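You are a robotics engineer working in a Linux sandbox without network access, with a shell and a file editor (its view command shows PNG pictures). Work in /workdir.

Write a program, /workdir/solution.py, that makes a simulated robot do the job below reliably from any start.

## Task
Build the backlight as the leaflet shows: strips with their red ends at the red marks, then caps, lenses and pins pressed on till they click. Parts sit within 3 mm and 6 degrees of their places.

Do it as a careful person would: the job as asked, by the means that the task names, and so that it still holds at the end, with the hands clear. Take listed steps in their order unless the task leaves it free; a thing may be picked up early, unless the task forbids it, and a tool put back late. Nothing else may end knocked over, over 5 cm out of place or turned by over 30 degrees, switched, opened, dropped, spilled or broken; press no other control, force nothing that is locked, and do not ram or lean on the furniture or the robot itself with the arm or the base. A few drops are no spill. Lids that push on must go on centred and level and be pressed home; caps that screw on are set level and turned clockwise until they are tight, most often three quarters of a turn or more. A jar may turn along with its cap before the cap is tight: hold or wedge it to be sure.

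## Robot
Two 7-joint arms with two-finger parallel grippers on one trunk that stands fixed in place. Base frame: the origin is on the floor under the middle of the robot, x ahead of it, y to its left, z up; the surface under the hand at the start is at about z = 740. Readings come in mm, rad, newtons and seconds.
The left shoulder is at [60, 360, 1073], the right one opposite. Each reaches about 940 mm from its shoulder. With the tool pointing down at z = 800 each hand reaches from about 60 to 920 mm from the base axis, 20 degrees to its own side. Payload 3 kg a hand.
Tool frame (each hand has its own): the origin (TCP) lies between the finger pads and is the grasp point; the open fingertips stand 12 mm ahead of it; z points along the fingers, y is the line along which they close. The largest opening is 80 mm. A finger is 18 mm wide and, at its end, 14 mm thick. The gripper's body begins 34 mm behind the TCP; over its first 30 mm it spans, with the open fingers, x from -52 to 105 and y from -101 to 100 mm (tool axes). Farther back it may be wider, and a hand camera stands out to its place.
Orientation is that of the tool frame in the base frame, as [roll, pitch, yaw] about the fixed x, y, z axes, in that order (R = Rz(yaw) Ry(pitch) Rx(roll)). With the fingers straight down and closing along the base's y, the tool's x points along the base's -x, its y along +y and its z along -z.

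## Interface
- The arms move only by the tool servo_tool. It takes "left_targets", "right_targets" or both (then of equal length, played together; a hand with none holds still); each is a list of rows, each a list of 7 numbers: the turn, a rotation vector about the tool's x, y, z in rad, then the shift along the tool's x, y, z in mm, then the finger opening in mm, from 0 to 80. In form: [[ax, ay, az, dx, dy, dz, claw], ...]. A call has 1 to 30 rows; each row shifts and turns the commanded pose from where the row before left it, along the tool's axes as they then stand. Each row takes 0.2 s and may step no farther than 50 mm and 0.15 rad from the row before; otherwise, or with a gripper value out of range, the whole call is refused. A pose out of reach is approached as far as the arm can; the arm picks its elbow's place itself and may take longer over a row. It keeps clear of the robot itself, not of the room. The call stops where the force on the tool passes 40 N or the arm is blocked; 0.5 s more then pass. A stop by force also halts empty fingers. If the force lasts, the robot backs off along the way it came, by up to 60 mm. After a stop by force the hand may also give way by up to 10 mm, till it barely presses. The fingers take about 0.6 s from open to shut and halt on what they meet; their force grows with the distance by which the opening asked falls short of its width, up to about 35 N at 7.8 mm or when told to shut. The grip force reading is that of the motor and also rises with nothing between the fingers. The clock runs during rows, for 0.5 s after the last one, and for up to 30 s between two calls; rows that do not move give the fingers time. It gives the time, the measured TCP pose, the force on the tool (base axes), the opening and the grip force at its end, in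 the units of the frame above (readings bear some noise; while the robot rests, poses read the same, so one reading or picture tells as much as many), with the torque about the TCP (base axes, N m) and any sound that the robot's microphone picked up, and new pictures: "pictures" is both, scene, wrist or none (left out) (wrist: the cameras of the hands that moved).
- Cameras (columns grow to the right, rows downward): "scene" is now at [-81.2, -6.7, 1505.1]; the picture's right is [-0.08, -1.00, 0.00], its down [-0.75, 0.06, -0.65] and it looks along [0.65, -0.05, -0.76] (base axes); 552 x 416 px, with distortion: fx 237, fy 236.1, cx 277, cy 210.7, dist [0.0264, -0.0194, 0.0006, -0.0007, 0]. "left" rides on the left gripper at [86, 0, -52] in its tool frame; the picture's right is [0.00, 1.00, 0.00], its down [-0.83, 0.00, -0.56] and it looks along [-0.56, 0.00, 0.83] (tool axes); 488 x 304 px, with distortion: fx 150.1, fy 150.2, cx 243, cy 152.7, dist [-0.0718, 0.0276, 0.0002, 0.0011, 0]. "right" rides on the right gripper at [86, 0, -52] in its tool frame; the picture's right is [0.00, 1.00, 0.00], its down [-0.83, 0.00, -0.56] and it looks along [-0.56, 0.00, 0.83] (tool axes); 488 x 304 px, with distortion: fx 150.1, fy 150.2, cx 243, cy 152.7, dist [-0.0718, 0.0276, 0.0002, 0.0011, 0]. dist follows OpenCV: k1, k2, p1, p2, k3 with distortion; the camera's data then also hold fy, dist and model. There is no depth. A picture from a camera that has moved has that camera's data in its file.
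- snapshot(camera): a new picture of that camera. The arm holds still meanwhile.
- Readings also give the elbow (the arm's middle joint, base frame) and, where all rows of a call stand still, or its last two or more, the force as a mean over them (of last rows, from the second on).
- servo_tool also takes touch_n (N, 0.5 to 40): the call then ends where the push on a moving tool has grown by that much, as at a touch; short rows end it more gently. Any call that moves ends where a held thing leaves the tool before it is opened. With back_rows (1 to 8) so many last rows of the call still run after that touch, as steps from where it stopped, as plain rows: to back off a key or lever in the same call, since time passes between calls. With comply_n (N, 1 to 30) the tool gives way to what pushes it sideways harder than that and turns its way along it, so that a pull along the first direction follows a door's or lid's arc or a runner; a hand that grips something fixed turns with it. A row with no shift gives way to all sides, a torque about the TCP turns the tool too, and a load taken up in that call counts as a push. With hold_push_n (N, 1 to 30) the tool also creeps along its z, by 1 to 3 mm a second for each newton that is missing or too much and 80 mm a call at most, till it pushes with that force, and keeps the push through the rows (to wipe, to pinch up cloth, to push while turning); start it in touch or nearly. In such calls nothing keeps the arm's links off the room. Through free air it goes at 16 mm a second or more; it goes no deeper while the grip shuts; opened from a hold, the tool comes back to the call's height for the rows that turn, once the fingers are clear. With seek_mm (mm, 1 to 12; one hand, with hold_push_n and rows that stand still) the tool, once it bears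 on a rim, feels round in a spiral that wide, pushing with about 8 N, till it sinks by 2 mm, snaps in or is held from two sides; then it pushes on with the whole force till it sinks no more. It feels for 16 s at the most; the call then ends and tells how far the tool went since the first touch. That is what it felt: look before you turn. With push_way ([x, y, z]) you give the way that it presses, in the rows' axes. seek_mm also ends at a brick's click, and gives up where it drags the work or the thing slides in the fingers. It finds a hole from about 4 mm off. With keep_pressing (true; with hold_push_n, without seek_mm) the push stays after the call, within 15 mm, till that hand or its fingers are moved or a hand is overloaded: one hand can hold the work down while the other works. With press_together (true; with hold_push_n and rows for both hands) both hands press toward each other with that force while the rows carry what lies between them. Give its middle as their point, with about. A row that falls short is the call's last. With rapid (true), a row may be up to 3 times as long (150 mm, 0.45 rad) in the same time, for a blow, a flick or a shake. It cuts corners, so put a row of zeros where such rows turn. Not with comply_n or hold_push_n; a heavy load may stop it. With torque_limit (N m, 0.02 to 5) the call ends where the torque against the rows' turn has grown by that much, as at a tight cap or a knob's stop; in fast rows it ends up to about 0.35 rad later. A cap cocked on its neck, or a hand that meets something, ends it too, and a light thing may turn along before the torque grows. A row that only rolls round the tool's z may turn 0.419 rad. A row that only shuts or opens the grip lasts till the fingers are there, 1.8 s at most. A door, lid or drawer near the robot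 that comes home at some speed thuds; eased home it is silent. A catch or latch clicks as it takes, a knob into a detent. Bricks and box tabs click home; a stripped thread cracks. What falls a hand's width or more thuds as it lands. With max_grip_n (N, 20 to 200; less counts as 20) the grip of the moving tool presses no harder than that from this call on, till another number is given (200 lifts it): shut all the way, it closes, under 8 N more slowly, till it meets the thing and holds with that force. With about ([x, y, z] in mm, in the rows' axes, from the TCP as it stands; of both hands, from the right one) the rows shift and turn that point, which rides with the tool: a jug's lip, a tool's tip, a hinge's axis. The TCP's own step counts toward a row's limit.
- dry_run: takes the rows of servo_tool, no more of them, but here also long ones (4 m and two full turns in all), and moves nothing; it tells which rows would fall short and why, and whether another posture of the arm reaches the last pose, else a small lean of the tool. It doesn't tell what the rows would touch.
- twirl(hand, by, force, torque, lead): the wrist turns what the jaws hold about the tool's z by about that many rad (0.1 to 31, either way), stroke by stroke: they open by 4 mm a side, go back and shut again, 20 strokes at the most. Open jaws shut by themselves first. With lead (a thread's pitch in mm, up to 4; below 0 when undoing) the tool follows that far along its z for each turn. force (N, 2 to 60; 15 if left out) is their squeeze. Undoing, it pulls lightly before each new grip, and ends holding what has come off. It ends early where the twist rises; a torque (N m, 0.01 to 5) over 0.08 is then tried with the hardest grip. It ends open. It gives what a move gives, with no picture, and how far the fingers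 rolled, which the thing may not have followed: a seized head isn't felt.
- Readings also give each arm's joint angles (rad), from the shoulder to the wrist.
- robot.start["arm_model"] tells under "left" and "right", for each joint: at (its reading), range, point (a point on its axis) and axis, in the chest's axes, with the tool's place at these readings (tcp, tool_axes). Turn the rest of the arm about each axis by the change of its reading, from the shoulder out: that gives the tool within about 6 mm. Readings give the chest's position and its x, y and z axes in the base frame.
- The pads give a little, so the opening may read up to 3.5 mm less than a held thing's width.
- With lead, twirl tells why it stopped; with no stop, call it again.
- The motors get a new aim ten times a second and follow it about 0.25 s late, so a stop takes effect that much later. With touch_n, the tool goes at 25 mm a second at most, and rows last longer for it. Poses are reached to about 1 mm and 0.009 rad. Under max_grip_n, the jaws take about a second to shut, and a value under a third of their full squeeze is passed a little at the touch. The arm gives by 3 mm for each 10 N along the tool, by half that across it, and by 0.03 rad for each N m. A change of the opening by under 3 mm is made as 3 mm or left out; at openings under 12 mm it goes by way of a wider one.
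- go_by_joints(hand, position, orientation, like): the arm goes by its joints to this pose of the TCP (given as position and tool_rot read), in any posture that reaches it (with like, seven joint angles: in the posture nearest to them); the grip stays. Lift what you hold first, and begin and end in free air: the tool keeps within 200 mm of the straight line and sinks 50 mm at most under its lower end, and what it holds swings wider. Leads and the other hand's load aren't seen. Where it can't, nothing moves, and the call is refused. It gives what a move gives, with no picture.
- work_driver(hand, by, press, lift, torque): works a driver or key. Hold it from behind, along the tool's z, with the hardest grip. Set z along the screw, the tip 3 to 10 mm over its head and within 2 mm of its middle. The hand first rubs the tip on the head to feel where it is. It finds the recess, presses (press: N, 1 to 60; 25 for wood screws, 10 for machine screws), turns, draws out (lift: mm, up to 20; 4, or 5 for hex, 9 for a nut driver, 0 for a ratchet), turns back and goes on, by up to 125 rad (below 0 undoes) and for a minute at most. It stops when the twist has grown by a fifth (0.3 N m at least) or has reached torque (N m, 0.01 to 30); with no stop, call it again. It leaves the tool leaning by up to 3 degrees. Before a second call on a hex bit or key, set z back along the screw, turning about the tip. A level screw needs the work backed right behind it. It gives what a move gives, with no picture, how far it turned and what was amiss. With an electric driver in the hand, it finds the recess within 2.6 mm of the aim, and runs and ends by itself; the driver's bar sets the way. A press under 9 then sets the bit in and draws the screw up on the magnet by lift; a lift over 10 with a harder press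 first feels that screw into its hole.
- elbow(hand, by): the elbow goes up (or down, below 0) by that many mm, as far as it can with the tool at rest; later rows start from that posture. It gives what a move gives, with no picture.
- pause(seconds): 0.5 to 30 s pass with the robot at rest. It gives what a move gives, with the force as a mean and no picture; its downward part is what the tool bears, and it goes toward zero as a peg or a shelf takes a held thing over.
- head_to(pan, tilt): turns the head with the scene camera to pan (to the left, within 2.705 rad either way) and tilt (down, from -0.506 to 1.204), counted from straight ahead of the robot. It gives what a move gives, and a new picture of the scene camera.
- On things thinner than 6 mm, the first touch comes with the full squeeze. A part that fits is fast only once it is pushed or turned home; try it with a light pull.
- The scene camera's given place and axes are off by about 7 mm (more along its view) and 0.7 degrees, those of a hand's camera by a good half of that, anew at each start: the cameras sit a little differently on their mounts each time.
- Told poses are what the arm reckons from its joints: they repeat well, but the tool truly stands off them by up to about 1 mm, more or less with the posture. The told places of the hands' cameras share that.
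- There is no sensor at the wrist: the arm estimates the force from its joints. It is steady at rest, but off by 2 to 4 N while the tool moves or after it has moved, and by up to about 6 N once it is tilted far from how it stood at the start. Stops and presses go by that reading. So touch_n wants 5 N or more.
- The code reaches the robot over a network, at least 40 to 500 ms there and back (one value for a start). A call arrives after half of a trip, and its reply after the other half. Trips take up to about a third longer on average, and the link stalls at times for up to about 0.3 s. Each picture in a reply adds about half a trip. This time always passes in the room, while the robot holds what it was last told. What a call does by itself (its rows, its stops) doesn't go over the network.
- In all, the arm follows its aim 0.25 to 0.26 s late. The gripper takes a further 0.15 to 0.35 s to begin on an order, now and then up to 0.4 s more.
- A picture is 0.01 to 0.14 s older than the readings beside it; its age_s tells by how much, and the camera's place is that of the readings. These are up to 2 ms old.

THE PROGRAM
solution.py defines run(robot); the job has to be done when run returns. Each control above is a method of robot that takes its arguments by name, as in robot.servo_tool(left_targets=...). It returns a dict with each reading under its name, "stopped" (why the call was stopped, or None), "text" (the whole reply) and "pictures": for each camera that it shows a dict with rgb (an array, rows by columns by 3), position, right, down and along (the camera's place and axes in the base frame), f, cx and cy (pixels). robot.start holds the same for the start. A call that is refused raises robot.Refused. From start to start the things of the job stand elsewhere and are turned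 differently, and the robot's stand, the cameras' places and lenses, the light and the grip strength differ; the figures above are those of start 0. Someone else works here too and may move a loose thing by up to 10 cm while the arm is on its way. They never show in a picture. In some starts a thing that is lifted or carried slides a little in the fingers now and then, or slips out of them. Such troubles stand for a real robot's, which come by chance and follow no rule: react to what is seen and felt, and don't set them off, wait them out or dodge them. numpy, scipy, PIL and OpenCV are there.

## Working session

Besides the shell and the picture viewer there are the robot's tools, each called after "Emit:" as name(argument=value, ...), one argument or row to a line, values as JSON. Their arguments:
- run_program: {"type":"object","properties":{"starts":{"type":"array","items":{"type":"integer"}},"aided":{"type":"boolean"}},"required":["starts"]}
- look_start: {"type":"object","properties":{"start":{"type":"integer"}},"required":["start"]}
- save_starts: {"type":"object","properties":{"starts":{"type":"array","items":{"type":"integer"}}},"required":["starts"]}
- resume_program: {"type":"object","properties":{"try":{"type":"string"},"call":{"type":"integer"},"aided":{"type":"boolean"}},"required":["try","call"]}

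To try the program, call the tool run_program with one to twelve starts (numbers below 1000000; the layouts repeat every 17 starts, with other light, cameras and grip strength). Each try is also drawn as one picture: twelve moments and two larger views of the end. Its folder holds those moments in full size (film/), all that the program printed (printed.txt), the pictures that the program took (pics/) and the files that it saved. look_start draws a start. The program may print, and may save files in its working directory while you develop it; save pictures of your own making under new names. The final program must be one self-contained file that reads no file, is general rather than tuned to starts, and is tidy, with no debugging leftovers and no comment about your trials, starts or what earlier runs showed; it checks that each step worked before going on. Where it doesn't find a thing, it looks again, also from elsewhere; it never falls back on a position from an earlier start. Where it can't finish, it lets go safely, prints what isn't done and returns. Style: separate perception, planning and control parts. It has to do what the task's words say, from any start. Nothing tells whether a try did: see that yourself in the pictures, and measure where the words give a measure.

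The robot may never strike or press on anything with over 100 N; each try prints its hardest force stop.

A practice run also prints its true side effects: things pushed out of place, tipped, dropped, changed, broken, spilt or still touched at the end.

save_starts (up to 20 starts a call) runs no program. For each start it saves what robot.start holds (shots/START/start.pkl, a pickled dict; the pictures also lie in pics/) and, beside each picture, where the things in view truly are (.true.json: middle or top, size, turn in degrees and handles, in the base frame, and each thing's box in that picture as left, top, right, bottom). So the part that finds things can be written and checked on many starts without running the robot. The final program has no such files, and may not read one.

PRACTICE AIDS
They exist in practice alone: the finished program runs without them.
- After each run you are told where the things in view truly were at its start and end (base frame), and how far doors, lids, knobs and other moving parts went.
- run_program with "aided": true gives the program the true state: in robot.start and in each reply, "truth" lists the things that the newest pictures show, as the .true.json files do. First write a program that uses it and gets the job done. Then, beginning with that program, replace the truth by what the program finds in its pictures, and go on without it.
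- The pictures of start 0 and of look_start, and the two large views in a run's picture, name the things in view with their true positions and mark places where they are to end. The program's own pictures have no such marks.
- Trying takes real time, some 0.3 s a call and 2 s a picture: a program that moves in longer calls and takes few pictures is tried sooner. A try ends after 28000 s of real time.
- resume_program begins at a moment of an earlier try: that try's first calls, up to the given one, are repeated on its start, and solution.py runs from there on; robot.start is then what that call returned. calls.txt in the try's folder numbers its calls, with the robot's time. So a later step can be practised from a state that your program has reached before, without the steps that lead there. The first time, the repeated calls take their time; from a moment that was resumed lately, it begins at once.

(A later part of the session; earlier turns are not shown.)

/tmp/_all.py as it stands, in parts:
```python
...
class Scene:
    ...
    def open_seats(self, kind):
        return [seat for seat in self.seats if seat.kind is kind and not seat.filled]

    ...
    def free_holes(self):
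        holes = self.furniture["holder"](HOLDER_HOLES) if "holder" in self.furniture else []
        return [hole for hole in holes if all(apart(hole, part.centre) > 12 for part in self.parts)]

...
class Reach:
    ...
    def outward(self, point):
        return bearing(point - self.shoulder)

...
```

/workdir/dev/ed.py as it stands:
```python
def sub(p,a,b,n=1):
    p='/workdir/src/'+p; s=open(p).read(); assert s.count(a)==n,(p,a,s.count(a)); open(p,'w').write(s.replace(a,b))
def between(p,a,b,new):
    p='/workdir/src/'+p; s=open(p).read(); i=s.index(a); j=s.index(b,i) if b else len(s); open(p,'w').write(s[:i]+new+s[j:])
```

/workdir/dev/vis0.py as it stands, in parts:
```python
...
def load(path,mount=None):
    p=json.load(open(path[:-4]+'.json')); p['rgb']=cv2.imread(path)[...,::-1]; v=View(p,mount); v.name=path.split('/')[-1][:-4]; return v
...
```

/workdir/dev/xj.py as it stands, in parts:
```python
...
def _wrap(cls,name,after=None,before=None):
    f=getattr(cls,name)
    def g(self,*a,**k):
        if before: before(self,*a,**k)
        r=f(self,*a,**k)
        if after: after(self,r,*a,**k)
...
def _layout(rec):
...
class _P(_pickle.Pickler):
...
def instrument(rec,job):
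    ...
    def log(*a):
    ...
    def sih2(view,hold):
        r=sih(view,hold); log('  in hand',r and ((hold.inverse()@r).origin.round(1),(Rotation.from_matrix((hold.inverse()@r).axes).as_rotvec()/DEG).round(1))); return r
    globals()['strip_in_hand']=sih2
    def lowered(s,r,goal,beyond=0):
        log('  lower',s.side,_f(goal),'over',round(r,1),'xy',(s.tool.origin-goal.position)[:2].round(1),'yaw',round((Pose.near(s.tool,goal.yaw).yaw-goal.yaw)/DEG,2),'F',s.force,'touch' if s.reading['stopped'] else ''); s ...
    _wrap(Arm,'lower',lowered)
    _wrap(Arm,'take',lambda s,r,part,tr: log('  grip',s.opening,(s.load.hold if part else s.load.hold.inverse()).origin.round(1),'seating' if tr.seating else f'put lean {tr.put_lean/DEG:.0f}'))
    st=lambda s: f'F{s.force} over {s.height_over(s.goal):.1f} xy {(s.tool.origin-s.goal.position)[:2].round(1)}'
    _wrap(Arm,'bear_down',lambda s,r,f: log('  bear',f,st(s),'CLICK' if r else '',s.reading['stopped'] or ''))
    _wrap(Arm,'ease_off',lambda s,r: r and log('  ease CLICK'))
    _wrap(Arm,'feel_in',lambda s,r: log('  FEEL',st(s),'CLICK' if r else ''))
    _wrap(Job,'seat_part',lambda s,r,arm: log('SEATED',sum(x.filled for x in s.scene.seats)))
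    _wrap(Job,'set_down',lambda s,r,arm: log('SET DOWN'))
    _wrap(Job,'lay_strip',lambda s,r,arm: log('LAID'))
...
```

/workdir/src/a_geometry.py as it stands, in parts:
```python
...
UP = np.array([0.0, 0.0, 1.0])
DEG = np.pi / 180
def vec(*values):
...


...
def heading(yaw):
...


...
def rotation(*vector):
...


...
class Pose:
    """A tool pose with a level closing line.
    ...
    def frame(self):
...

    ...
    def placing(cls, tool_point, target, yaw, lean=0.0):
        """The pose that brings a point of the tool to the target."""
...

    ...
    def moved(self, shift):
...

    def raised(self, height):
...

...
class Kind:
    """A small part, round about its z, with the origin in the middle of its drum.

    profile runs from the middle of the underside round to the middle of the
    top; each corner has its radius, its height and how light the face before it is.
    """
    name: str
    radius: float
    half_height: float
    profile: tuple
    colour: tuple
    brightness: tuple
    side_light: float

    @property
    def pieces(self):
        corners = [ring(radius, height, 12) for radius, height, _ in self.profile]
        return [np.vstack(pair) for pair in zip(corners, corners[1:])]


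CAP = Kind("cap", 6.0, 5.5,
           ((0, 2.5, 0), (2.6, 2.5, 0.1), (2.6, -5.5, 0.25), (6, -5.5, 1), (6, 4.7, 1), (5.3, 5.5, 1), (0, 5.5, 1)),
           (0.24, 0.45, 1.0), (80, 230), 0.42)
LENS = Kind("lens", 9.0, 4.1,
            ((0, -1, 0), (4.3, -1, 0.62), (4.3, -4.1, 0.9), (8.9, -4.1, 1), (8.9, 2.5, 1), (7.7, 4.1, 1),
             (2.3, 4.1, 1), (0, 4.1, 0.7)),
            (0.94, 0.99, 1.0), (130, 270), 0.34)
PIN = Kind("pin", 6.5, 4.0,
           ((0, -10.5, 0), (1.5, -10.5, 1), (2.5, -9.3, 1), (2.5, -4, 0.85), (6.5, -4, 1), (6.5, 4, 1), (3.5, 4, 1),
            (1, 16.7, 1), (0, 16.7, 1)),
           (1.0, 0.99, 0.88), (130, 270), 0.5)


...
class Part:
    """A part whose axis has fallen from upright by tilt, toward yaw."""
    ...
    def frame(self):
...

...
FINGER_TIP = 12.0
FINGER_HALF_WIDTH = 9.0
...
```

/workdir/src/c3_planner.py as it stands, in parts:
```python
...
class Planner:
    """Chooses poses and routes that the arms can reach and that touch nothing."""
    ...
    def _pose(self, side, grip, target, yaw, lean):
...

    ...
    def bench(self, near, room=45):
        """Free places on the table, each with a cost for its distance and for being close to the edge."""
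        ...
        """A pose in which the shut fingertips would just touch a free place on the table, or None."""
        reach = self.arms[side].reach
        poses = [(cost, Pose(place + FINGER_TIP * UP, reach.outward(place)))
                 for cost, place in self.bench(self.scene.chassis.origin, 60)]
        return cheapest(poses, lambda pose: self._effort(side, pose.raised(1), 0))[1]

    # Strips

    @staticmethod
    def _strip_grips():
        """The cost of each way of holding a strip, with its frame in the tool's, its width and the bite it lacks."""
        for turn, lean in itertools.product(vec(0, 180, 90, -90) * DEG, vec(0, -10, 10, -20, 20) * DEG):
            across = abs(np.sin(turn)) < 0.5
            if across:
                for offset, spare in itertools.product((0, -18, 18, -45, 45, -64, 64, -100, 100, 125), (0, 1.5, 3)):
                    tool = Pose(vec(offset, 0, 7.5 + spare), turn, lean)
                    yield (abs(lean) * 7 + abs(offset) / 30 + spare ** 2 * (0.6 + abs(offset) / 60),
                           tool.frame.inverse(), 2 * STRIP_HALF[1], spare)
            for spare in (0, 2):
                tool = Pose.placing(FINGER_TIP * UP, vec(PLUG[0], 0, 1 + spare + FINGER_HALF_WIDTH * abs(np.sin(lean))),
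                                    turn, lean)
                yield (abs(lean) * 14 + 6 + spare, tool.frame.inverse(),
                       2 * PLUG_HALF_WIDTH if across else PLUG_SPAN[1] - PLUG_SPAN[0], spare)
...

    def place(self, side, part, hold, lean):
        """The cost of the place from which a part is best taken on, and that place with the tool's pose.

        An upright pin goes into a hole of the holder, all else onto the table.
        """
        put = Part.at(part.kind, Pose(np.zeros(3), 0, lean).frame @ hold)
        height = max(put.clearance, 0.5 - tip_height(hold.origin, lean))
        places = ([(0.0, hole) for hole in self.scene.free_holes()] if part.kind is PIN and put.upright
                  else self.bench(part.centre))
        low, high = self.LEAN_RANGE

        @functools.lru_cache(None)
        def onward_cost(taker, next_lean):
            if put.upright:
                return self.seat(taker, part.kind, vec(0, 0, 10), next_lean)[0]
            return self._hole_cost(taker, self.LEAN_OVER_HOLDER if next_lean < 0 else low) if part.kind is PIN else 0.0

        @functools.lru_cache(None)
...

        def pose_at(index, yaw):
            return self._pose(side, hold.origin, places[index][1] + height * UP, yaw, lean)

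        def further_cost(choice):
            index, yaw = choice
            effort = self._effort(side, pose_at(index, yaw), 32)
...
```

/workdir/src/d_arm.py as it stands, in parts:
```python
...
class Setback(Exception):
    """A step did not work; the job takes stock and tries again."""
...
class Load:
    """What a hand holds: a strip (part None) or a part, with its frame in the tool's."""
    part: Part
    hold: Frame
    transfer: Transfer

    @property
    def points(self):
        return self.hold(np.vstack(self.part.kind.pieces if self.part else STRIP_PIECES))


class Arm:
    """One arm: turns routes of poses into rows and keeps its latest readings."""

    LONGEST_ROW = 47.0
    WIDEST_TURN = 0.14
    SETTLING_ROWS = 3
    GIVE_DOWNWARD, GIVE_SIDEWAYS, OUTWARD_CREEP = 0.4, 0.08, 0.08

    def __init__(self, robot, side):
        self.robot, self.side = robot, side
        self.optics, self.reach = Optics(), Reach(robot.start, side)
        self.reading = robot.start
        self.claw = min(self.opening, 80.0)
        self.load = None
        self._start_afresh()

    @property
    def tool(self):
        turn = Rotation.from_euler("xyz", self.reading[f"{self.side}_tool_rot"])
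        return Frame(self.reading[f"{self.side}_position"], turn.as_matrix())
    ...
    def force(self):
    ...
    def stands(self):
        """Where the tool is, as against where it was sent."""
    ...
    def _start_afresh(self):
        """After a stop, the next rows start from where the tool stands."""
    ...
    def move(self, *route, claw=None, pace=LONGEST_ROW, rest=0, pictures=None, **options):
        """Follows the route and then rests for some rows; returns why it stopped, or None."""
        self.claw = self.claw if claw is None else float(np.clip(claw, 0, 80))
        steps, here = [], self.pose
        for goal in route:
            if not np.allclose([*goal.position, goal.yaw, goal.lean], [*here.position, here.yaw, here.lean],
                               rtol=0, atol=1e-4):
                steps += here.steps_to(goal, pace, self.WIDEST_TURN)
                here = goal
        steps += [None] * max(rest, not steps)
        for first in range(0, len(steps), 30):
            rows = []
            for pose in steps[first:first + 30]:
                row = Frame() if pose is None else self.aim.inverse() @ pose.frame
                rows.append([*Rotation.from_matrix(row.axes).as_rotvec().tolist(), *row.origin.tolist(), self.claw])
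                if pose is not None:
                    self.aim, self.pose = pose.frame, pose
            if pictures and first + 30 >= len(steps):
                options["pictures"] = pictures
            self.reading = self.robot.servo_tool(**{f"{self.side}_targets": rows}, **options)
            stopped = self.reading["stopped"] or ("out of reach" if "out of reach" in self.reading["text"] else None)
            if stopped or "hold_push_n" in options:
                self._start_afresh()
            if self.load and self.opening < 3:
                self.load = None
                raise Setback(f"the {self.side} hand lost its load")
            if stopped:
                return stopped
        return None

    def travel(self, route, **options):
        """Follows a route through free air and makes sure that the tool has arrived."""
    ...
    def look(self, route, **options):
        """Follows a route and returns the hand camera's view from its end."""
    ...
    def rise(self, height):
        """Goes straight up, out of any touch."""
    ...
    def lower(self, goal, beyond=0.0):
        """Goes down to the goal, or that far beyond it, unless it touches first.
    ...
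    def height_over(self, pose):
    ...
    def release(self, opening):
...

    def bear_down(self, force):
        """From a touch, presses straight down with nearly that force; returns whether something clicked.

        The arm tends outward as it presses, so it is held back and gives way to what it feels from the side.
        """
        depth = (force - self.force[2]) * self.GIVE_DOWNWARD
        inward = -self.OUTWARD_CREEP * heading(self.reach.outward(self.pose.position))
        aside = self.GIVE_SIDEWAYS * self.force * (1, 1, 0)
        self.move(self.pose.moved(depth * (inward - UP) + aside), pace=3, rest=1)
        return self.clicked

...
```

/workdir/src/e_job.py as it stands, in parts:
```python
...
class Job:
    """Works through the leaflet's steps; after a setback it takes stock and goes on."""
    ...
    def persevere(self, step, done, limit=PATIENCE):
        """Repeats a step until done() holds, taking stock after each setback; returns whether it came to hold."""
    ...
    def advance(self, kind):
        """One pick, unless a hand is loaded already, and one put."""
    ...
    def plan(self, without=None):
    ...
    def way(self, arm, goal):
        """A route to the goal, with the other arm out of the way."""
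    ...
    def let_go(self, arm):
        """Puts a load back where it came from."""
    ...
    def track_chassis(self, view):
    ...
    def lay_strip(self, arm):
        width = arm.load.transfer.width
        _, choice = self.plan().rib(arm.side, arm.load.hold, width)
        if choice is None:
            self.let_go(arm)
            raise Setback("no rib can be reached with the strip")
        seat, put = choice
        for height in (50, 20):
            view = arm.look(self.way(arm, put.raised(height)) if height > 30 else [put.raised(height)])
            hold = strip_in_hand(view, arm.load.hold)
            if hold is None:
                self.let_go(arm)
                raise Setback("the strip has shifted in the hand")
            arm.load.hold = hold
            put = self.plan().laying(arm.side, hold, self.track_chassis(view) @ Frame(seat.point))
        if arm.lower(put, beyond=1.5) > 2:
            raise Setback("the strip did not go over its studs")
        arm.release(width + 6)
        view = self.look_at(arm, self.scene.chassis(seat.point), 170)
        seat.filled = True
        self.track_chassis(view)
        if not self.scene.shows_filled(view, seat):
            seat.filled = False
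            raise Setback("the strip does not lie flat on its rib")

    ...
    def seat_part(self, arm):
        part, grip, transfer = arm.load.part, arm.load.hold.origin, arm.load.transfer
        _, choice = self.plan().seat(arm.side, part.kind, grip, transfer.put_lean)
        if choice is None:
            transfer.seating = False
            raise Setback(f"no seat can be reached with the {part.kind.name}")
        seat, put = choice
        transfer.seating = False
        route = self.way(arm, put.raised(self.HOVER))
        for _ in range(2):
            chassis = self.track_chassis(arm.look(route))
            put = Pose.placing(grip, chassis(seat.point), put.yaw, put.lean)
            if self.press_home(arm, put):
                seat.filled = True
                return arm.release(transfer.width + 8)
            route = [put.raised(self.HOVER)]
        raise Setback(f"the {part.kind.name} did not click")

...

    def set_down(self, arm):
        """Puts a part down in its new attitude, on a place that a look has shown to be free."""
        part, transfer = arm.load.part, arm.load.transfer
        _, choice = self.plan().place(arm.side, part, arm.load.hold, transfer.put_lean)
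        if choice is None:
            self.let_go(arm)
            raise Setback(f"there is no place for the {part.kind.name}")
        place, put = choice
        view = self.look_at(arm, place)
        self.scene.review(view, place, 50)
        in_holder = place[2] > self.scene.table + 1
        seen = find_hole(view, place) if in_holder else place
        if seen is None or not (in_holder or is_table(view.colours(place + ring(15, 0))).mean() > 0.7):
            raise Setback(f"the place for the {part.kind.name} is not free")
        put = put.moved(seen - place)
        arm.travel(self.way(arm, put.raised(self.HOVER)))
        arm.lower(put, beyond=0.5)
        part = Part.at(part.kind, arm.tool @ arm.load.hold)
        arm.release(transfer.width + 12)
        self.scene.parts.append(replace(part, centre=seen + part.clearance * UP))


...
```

```bash
cd /workdir && cat dev/ed.py && python3 - <<'E'
import sys; sys.path.insert(0,'dev')
from ed import *
f='src/d_arm.py'
sub(f,'''    GIVE_DOWNWARD, GIVE_SIDEWAYS, OUTWARD_CREEP = 0.4, 0.08, 0.08
''','''    PRESS_STEP, GIVE_SIDEWAYS, OUTWARD_CREEP = 2.0, 0.08, 0.08
    SEARCH = ((0, 0), (1, 0), (-1, 0), (0, 1), (0, -1), (2, 0), (-2, 0), (1, 1), (-1, -1), (1, -1), (-1, 1))
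''')
sub(f,'''        self.load = None
        self._start_afresh()

    @property
    def tool''','''        self.load = None
        self.clicked = False
        self._start_afresh()

    @property
    def tool''')
between(f,'''    @property
    def clicked(self):''','''    @property
    def load_points''','')
sub(f,'''            stopped = self.reading["stopped"] or''','''            sounds = self.reading["text"].partition("heard")[2].partition("\\n")[0]
            self.clicked = (self.clicked or "snap" in sounds or "click" in sounds) and "pop" not in sounds
            stopped = self.reading["stopped"] or''')
sub(f,'''            if stopped or "hold_push_n" in options:''','''            if stopped:''')
s=open(f).read(); s=s[:s.index('    def bear_down')]
s+='''    def press(self, force, floor):
        """Presses down step by step until a click, that force, or the height of floor.

        The arm tends outward as it presses, so it is held back and gives way to what it feels from the side.
        """
        for _ in range(14):
            if self.clicked or self.force[2] > force or self.height_over(floor) < 0:
                break
            inward = -self.OUTWARD_CREEP * heading(self.reach.outward(self.pose.position))
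            aside = self.GIVE_SIDEWAYS * self.force * (1, 1, 0)
            if self.move(self.pose.moved(self.PRESS_STEP * (inward - UP) + aside), pace=3, rest=1):
                break

    def ease_off(self):
        """Takes back the push."""
        self.move(self.stands, pace=8, rest=1)

    def feel_in(self, put, entry, force, stride):
        """Tries the put and the places round it until the load comes within entry of it; returns that pose, or None."""
        for step in self.SEARCH:
            goal = put.moved(stride * vec(*step, 0) @ rotation(0, 0, put.yaw).T)
            if self.lower(goal, beyond=1) > entry:
                self.press(force, goal.raised(entry))
            if self.clicked or self.height_over(goal) < entry:
                return goal
            self.ease_off()
            self.rise(6)
        return None
'''
open(f,'w').write(s)
f='src/e_job.py'
sub(f,'''        if arm.lower(put, beyond=1.5) > 2:
''','''        arm.clicked = False
        if arm.feel_in(put, entry=2, force=9, stride=0.9) is None:
''')
between(f,'''        route = self.way(arm, put.raised(self.HOVER))
        for _ in range(2):''','''    def set_down''','''        chassis = self.track_chassis(arm.look(self.way(arm, put.raised(self.HOVER))))
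        arm.clicked = False
        put = arm.feel_in(Pose.placing(grip, chassis(seat.point), put.yaw, put.lean), part.kind.entry, 13, 1.2)
        if put is None:
            raise Setback(f"the {part.kind.name} did not go onto its seat")
        arm.press(27, put.raised(-0.8))
        arm.ease_off()
        centre = arm.tool(grip) - arm.height_over(put) * UP
        arm.release(transfer.width + 8)
        if not arm.clicked:
            self.press_from_above(arm, part.kind, centre)
        if not arm.clicked:
            raise Setback(f"the {part.kind.name} did not click")
        seat.filled = True

    @staticmethod
    def press_from_above(arm, kind, centre):
        """Presses a part home with the fingertips, which pass on either side of a pin's point."""
        home = Planner.pressing(arm.pose, centre + kind.half_height * UP)
        arm.travel([home.raised(20)], claw=8.5 if kind is PIN else 0)
        arm.lower(home)
        arm.press(45, home.raised(-3))
        arm.ease_off()
        arm.rise(30)

''')
sub(f,'''        arm.lower(put, beyond=0.5)
        part = Part.at''','''        arm.clicked = False
        if not in_holder:
            arm.lower(put, beyond=0.5)
        elif arm.feel_in(put, entry=2, force=5, stride=1.4) is None:
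            self.let_go(arm)
            raise Setback("the pin did not go into the holder")
        part = Part.at''')
f='src/c3_planner.py'
sub(f,'''    def place(self, side''','''    @staticmethod
    def pressing(pose, top):
        """The pose, turned like the given one, in which the lowest part of the fingertips bears on a point."""
        edge = np.clip(pose.lean / (5 * DEG), -1, 1) * (FINGER_HALF_WIDTH - 1)
        return Pose.placing(vec(edge, 0, FINGER_TIP), top, pose.yaw, pose.lean)

    def place(self, side''')
sub(f,'''        def pose_at(index, yaw):
            return self._pose(side, hold.origin, places[index][1] + height * UP, yaw, lean)
''','''        def pose_at(index, yaw):
            pose = self._pose(side, hold.origin, places[index][1] + height * UP, yaw, lean)
            foot = pose.frame(hold(PEG_TIP)) if into_hole else places[index][1]
            return pose.moved((places[index][1] - foot) * (1, 1, 0))
''')
sub(f,'''        places = ([(0.0, hole) for hole in self.scene.free_holes()] if part.kind is PIN and put.upright
                  else self.bench(part.centre))
''','''        into_hole = part.kind is PIN and put.upright
        places = [(0.0, hole) for hole in self.scene.free_holes()] if into_hole else self.bench(part.centre)
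''')
f='src/a_geometry.py'
sub(f,'''    side_light: float

''','''    side_light: float
    entry: float

''')
sub(f,'''before it is.
    """''','''before it is.
    A part that has come within entry of its place has found its stud, diode or socket.
    """''')
sub(f,'(80, 230), 0.42)','(80, 230), 0.42, 3.0)')
sub(f,'(130, 270), 0.34)','(130, 270), 0.34, 2.2)')
sub(f,'(130, 270), 0.5)\n','(130, 270), 0.5, 5.4)\nPEG_TIP = vec(0, 0, -10.5)\n')
f='dev/xj.py'
between(f,"    _wrap(Arm,'bear_down'","    _wrap(Job,'seat_part'","""    mv=Arm.move
    def move(s,*a,**k):
        r=mv(s,*a,**k)
        if getattr(s,'trace',None) is not None: s.trace.append(f"{s.force[2]:.0f}/{np.hypot(*s.force[:2]):.0f}@{s.height_over(s.goal):.1f}"+'!'*s.clicked+'#'*bool(r))
        return r
    Arm.move=move
    def pressed(s,r,f,floor): log('  press',f,*s.trace,'CLICK'*s.clicked); s.trace=None
    _wrap(Arm,'press',pressed,lambda s,*a: setattr(s,'trace',[]))
    _wrap(Job,'press_from_above',lambda s,r,*a: None) if 0 else None
""")
sub(f,"    _wrap(Job,'press_from_above',lambda s,r,*a: None) if 0 else None\n","")
E
cat > dev/xp.py <<'E'
def scenario(rec,job):
    lay=_layout(rec); print('layout',lay); count={}; log=rec.say
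    def st(arm,put): return f"{arm.force[2]:.0f}/{np.hypot(*arm.force[:2]):.0f}@{arm.height_over(put):.1f}"+'!'*arm.clicked
    def seat_part(self,arm):
        part, grip, transfer = arm.load.part, arm.load.hold.origin, arm.load.transfer
        k=part.kind; count[k.name]=count.get(k.name,0)+1
        seat, put = self.plan().seat(arm.side, k, grip, transfer.put_lean)[1]
        transfer.seating = False
        chassis = self.track_chassis(arm.look(self.way(arm, put.raised(self.HOVER))))
        arm.clicked = False
        put=Pose.placing(grip, chassis(seat.point), put.yaw, put.lean); arm.goal=put
        if k is PIN:
            if count['pin']==1:
                for axis in ((1,0),(0,1)):
                    out=[]
                    for d in (-2.4,-1.6,-.8,0,.8,1.6,2.4):
                        g=put.moved(d*vec(*axis,0)@rotation(0,0,put.yaw).T)
                        arm.move(g.raised(9),rest=2,pace=10); s=arm.stands; aim=g.moved(arm.pose.position-s.position-(g.raised(9).position-g.raised(9).position))
                        arm.move(aim.raised(3.5),pace=1.5,rest=1,touch_n=5)
                        xy=((arm.tool.origin-put.position)@rotation(0,0,put.yaw))[:2]
                        out.append(f'{xy[0]:.1f},{xy[1]:.1f}:{arm.height_over(put):.1f}'); arm.move(arm.stands.raised(4),pace=10,rest=1); arm._start_afresh()
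                    log('MAP',*out)
                chassis = self.track_chassis(arm.look([put.raised(self.HOVER)]))
                put=Pose.placing(grip, chassis(seat.point), put.yaw, put.lean)
            arm.lower(put,1)
            if (lay+count['pin'])%2:
                out=[]
                for f in (10,10,16,16,22,28):
                    if arm.clicked: break
                    arm.move(rest=5,hold_push_n=f,comply_n=2); arm._start_afresh(); out.append(st(arm,put))
                log('COMPLY',*out)
            else: arm.press(32,put.raised(-0.8))
            if arm.height_over(put)>4.5 and not arm.clicked:
                arm.ease_off(); arm.rise(8); put=arm.feel_in(put,4.5,20,1.2) or put
        else: put=arm.feel_in(put, k.entry, 13, 1.2) or put
        arm.ease_off()
        centre = arm.tool(grip) - arm.height_over(put) * UP
        arm.release(transfer.width + 8)
        if not arm.clicked:
            log('TOP'); arm.PRESS_STEP=1.0 if k is not PIN else 2; self.press_from_above(arm, k, centre)
            if not arm.clicked:
                arm.PRESS_STEP=2; self.press_from_above(arm, k, centre)
            arm.PRESS_STEP=2
        print('RESULT',k.name,arm.clicked); seat.filled=True
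    Job.seat_part=seat_part
    job.persevere(job.get_ready, lambda: all(arm.optics.calibrated for arm in job.arms.values()))
    sc=job.scene
    if job.persevere(lambda: job.advance(None),lambda: len(sc.open_seats(None))<3,2):
        y=[s.point[1] for s in sc.seats if s.filled][0]
        sc.seats=[s for s in sc.seats if s.kind in (None,PIN) or s.point[1]==y]
        for k in (CAP,LENS,PIN): job.persevere(lambda: job.advance(k),lambda: not sc.open_seats(k),4)
CAP_CLOCK=520
E
dev/mk.sh dev/xj.py dev/xp.py
```

```text
def sub(p,a,b,n=1):
    p='/workdir/src/'+p; s=open(p).read(); assert s.count(a)==n,(p,a,s.count(a)); open(p,'w').write(s.replace(a,b))
def between(p,a,b,new):
    p='/workdir/src/'+p; s=open(p).read(); i=s.index(a); j=s.index(b,i) if b else len(s); open(p,'w').write(s[:i]+new+s[j:])
built
Traceback (most recent call last):
  File "<stdin>", line 4, in <module>
  File "/workdir/dev/ed.py", line 2, in sub
    p='/workdir/src/'+p; s=open(p).read(); assert s.count(a)==n,(p,a,s.count(a)); open(p,'w').write(s.replace(a,b))
                           ~~~~^^^
FileNotFoundError: [Errno 2] No such file or directory: '/workdir/src/src/d_arm.py'
```

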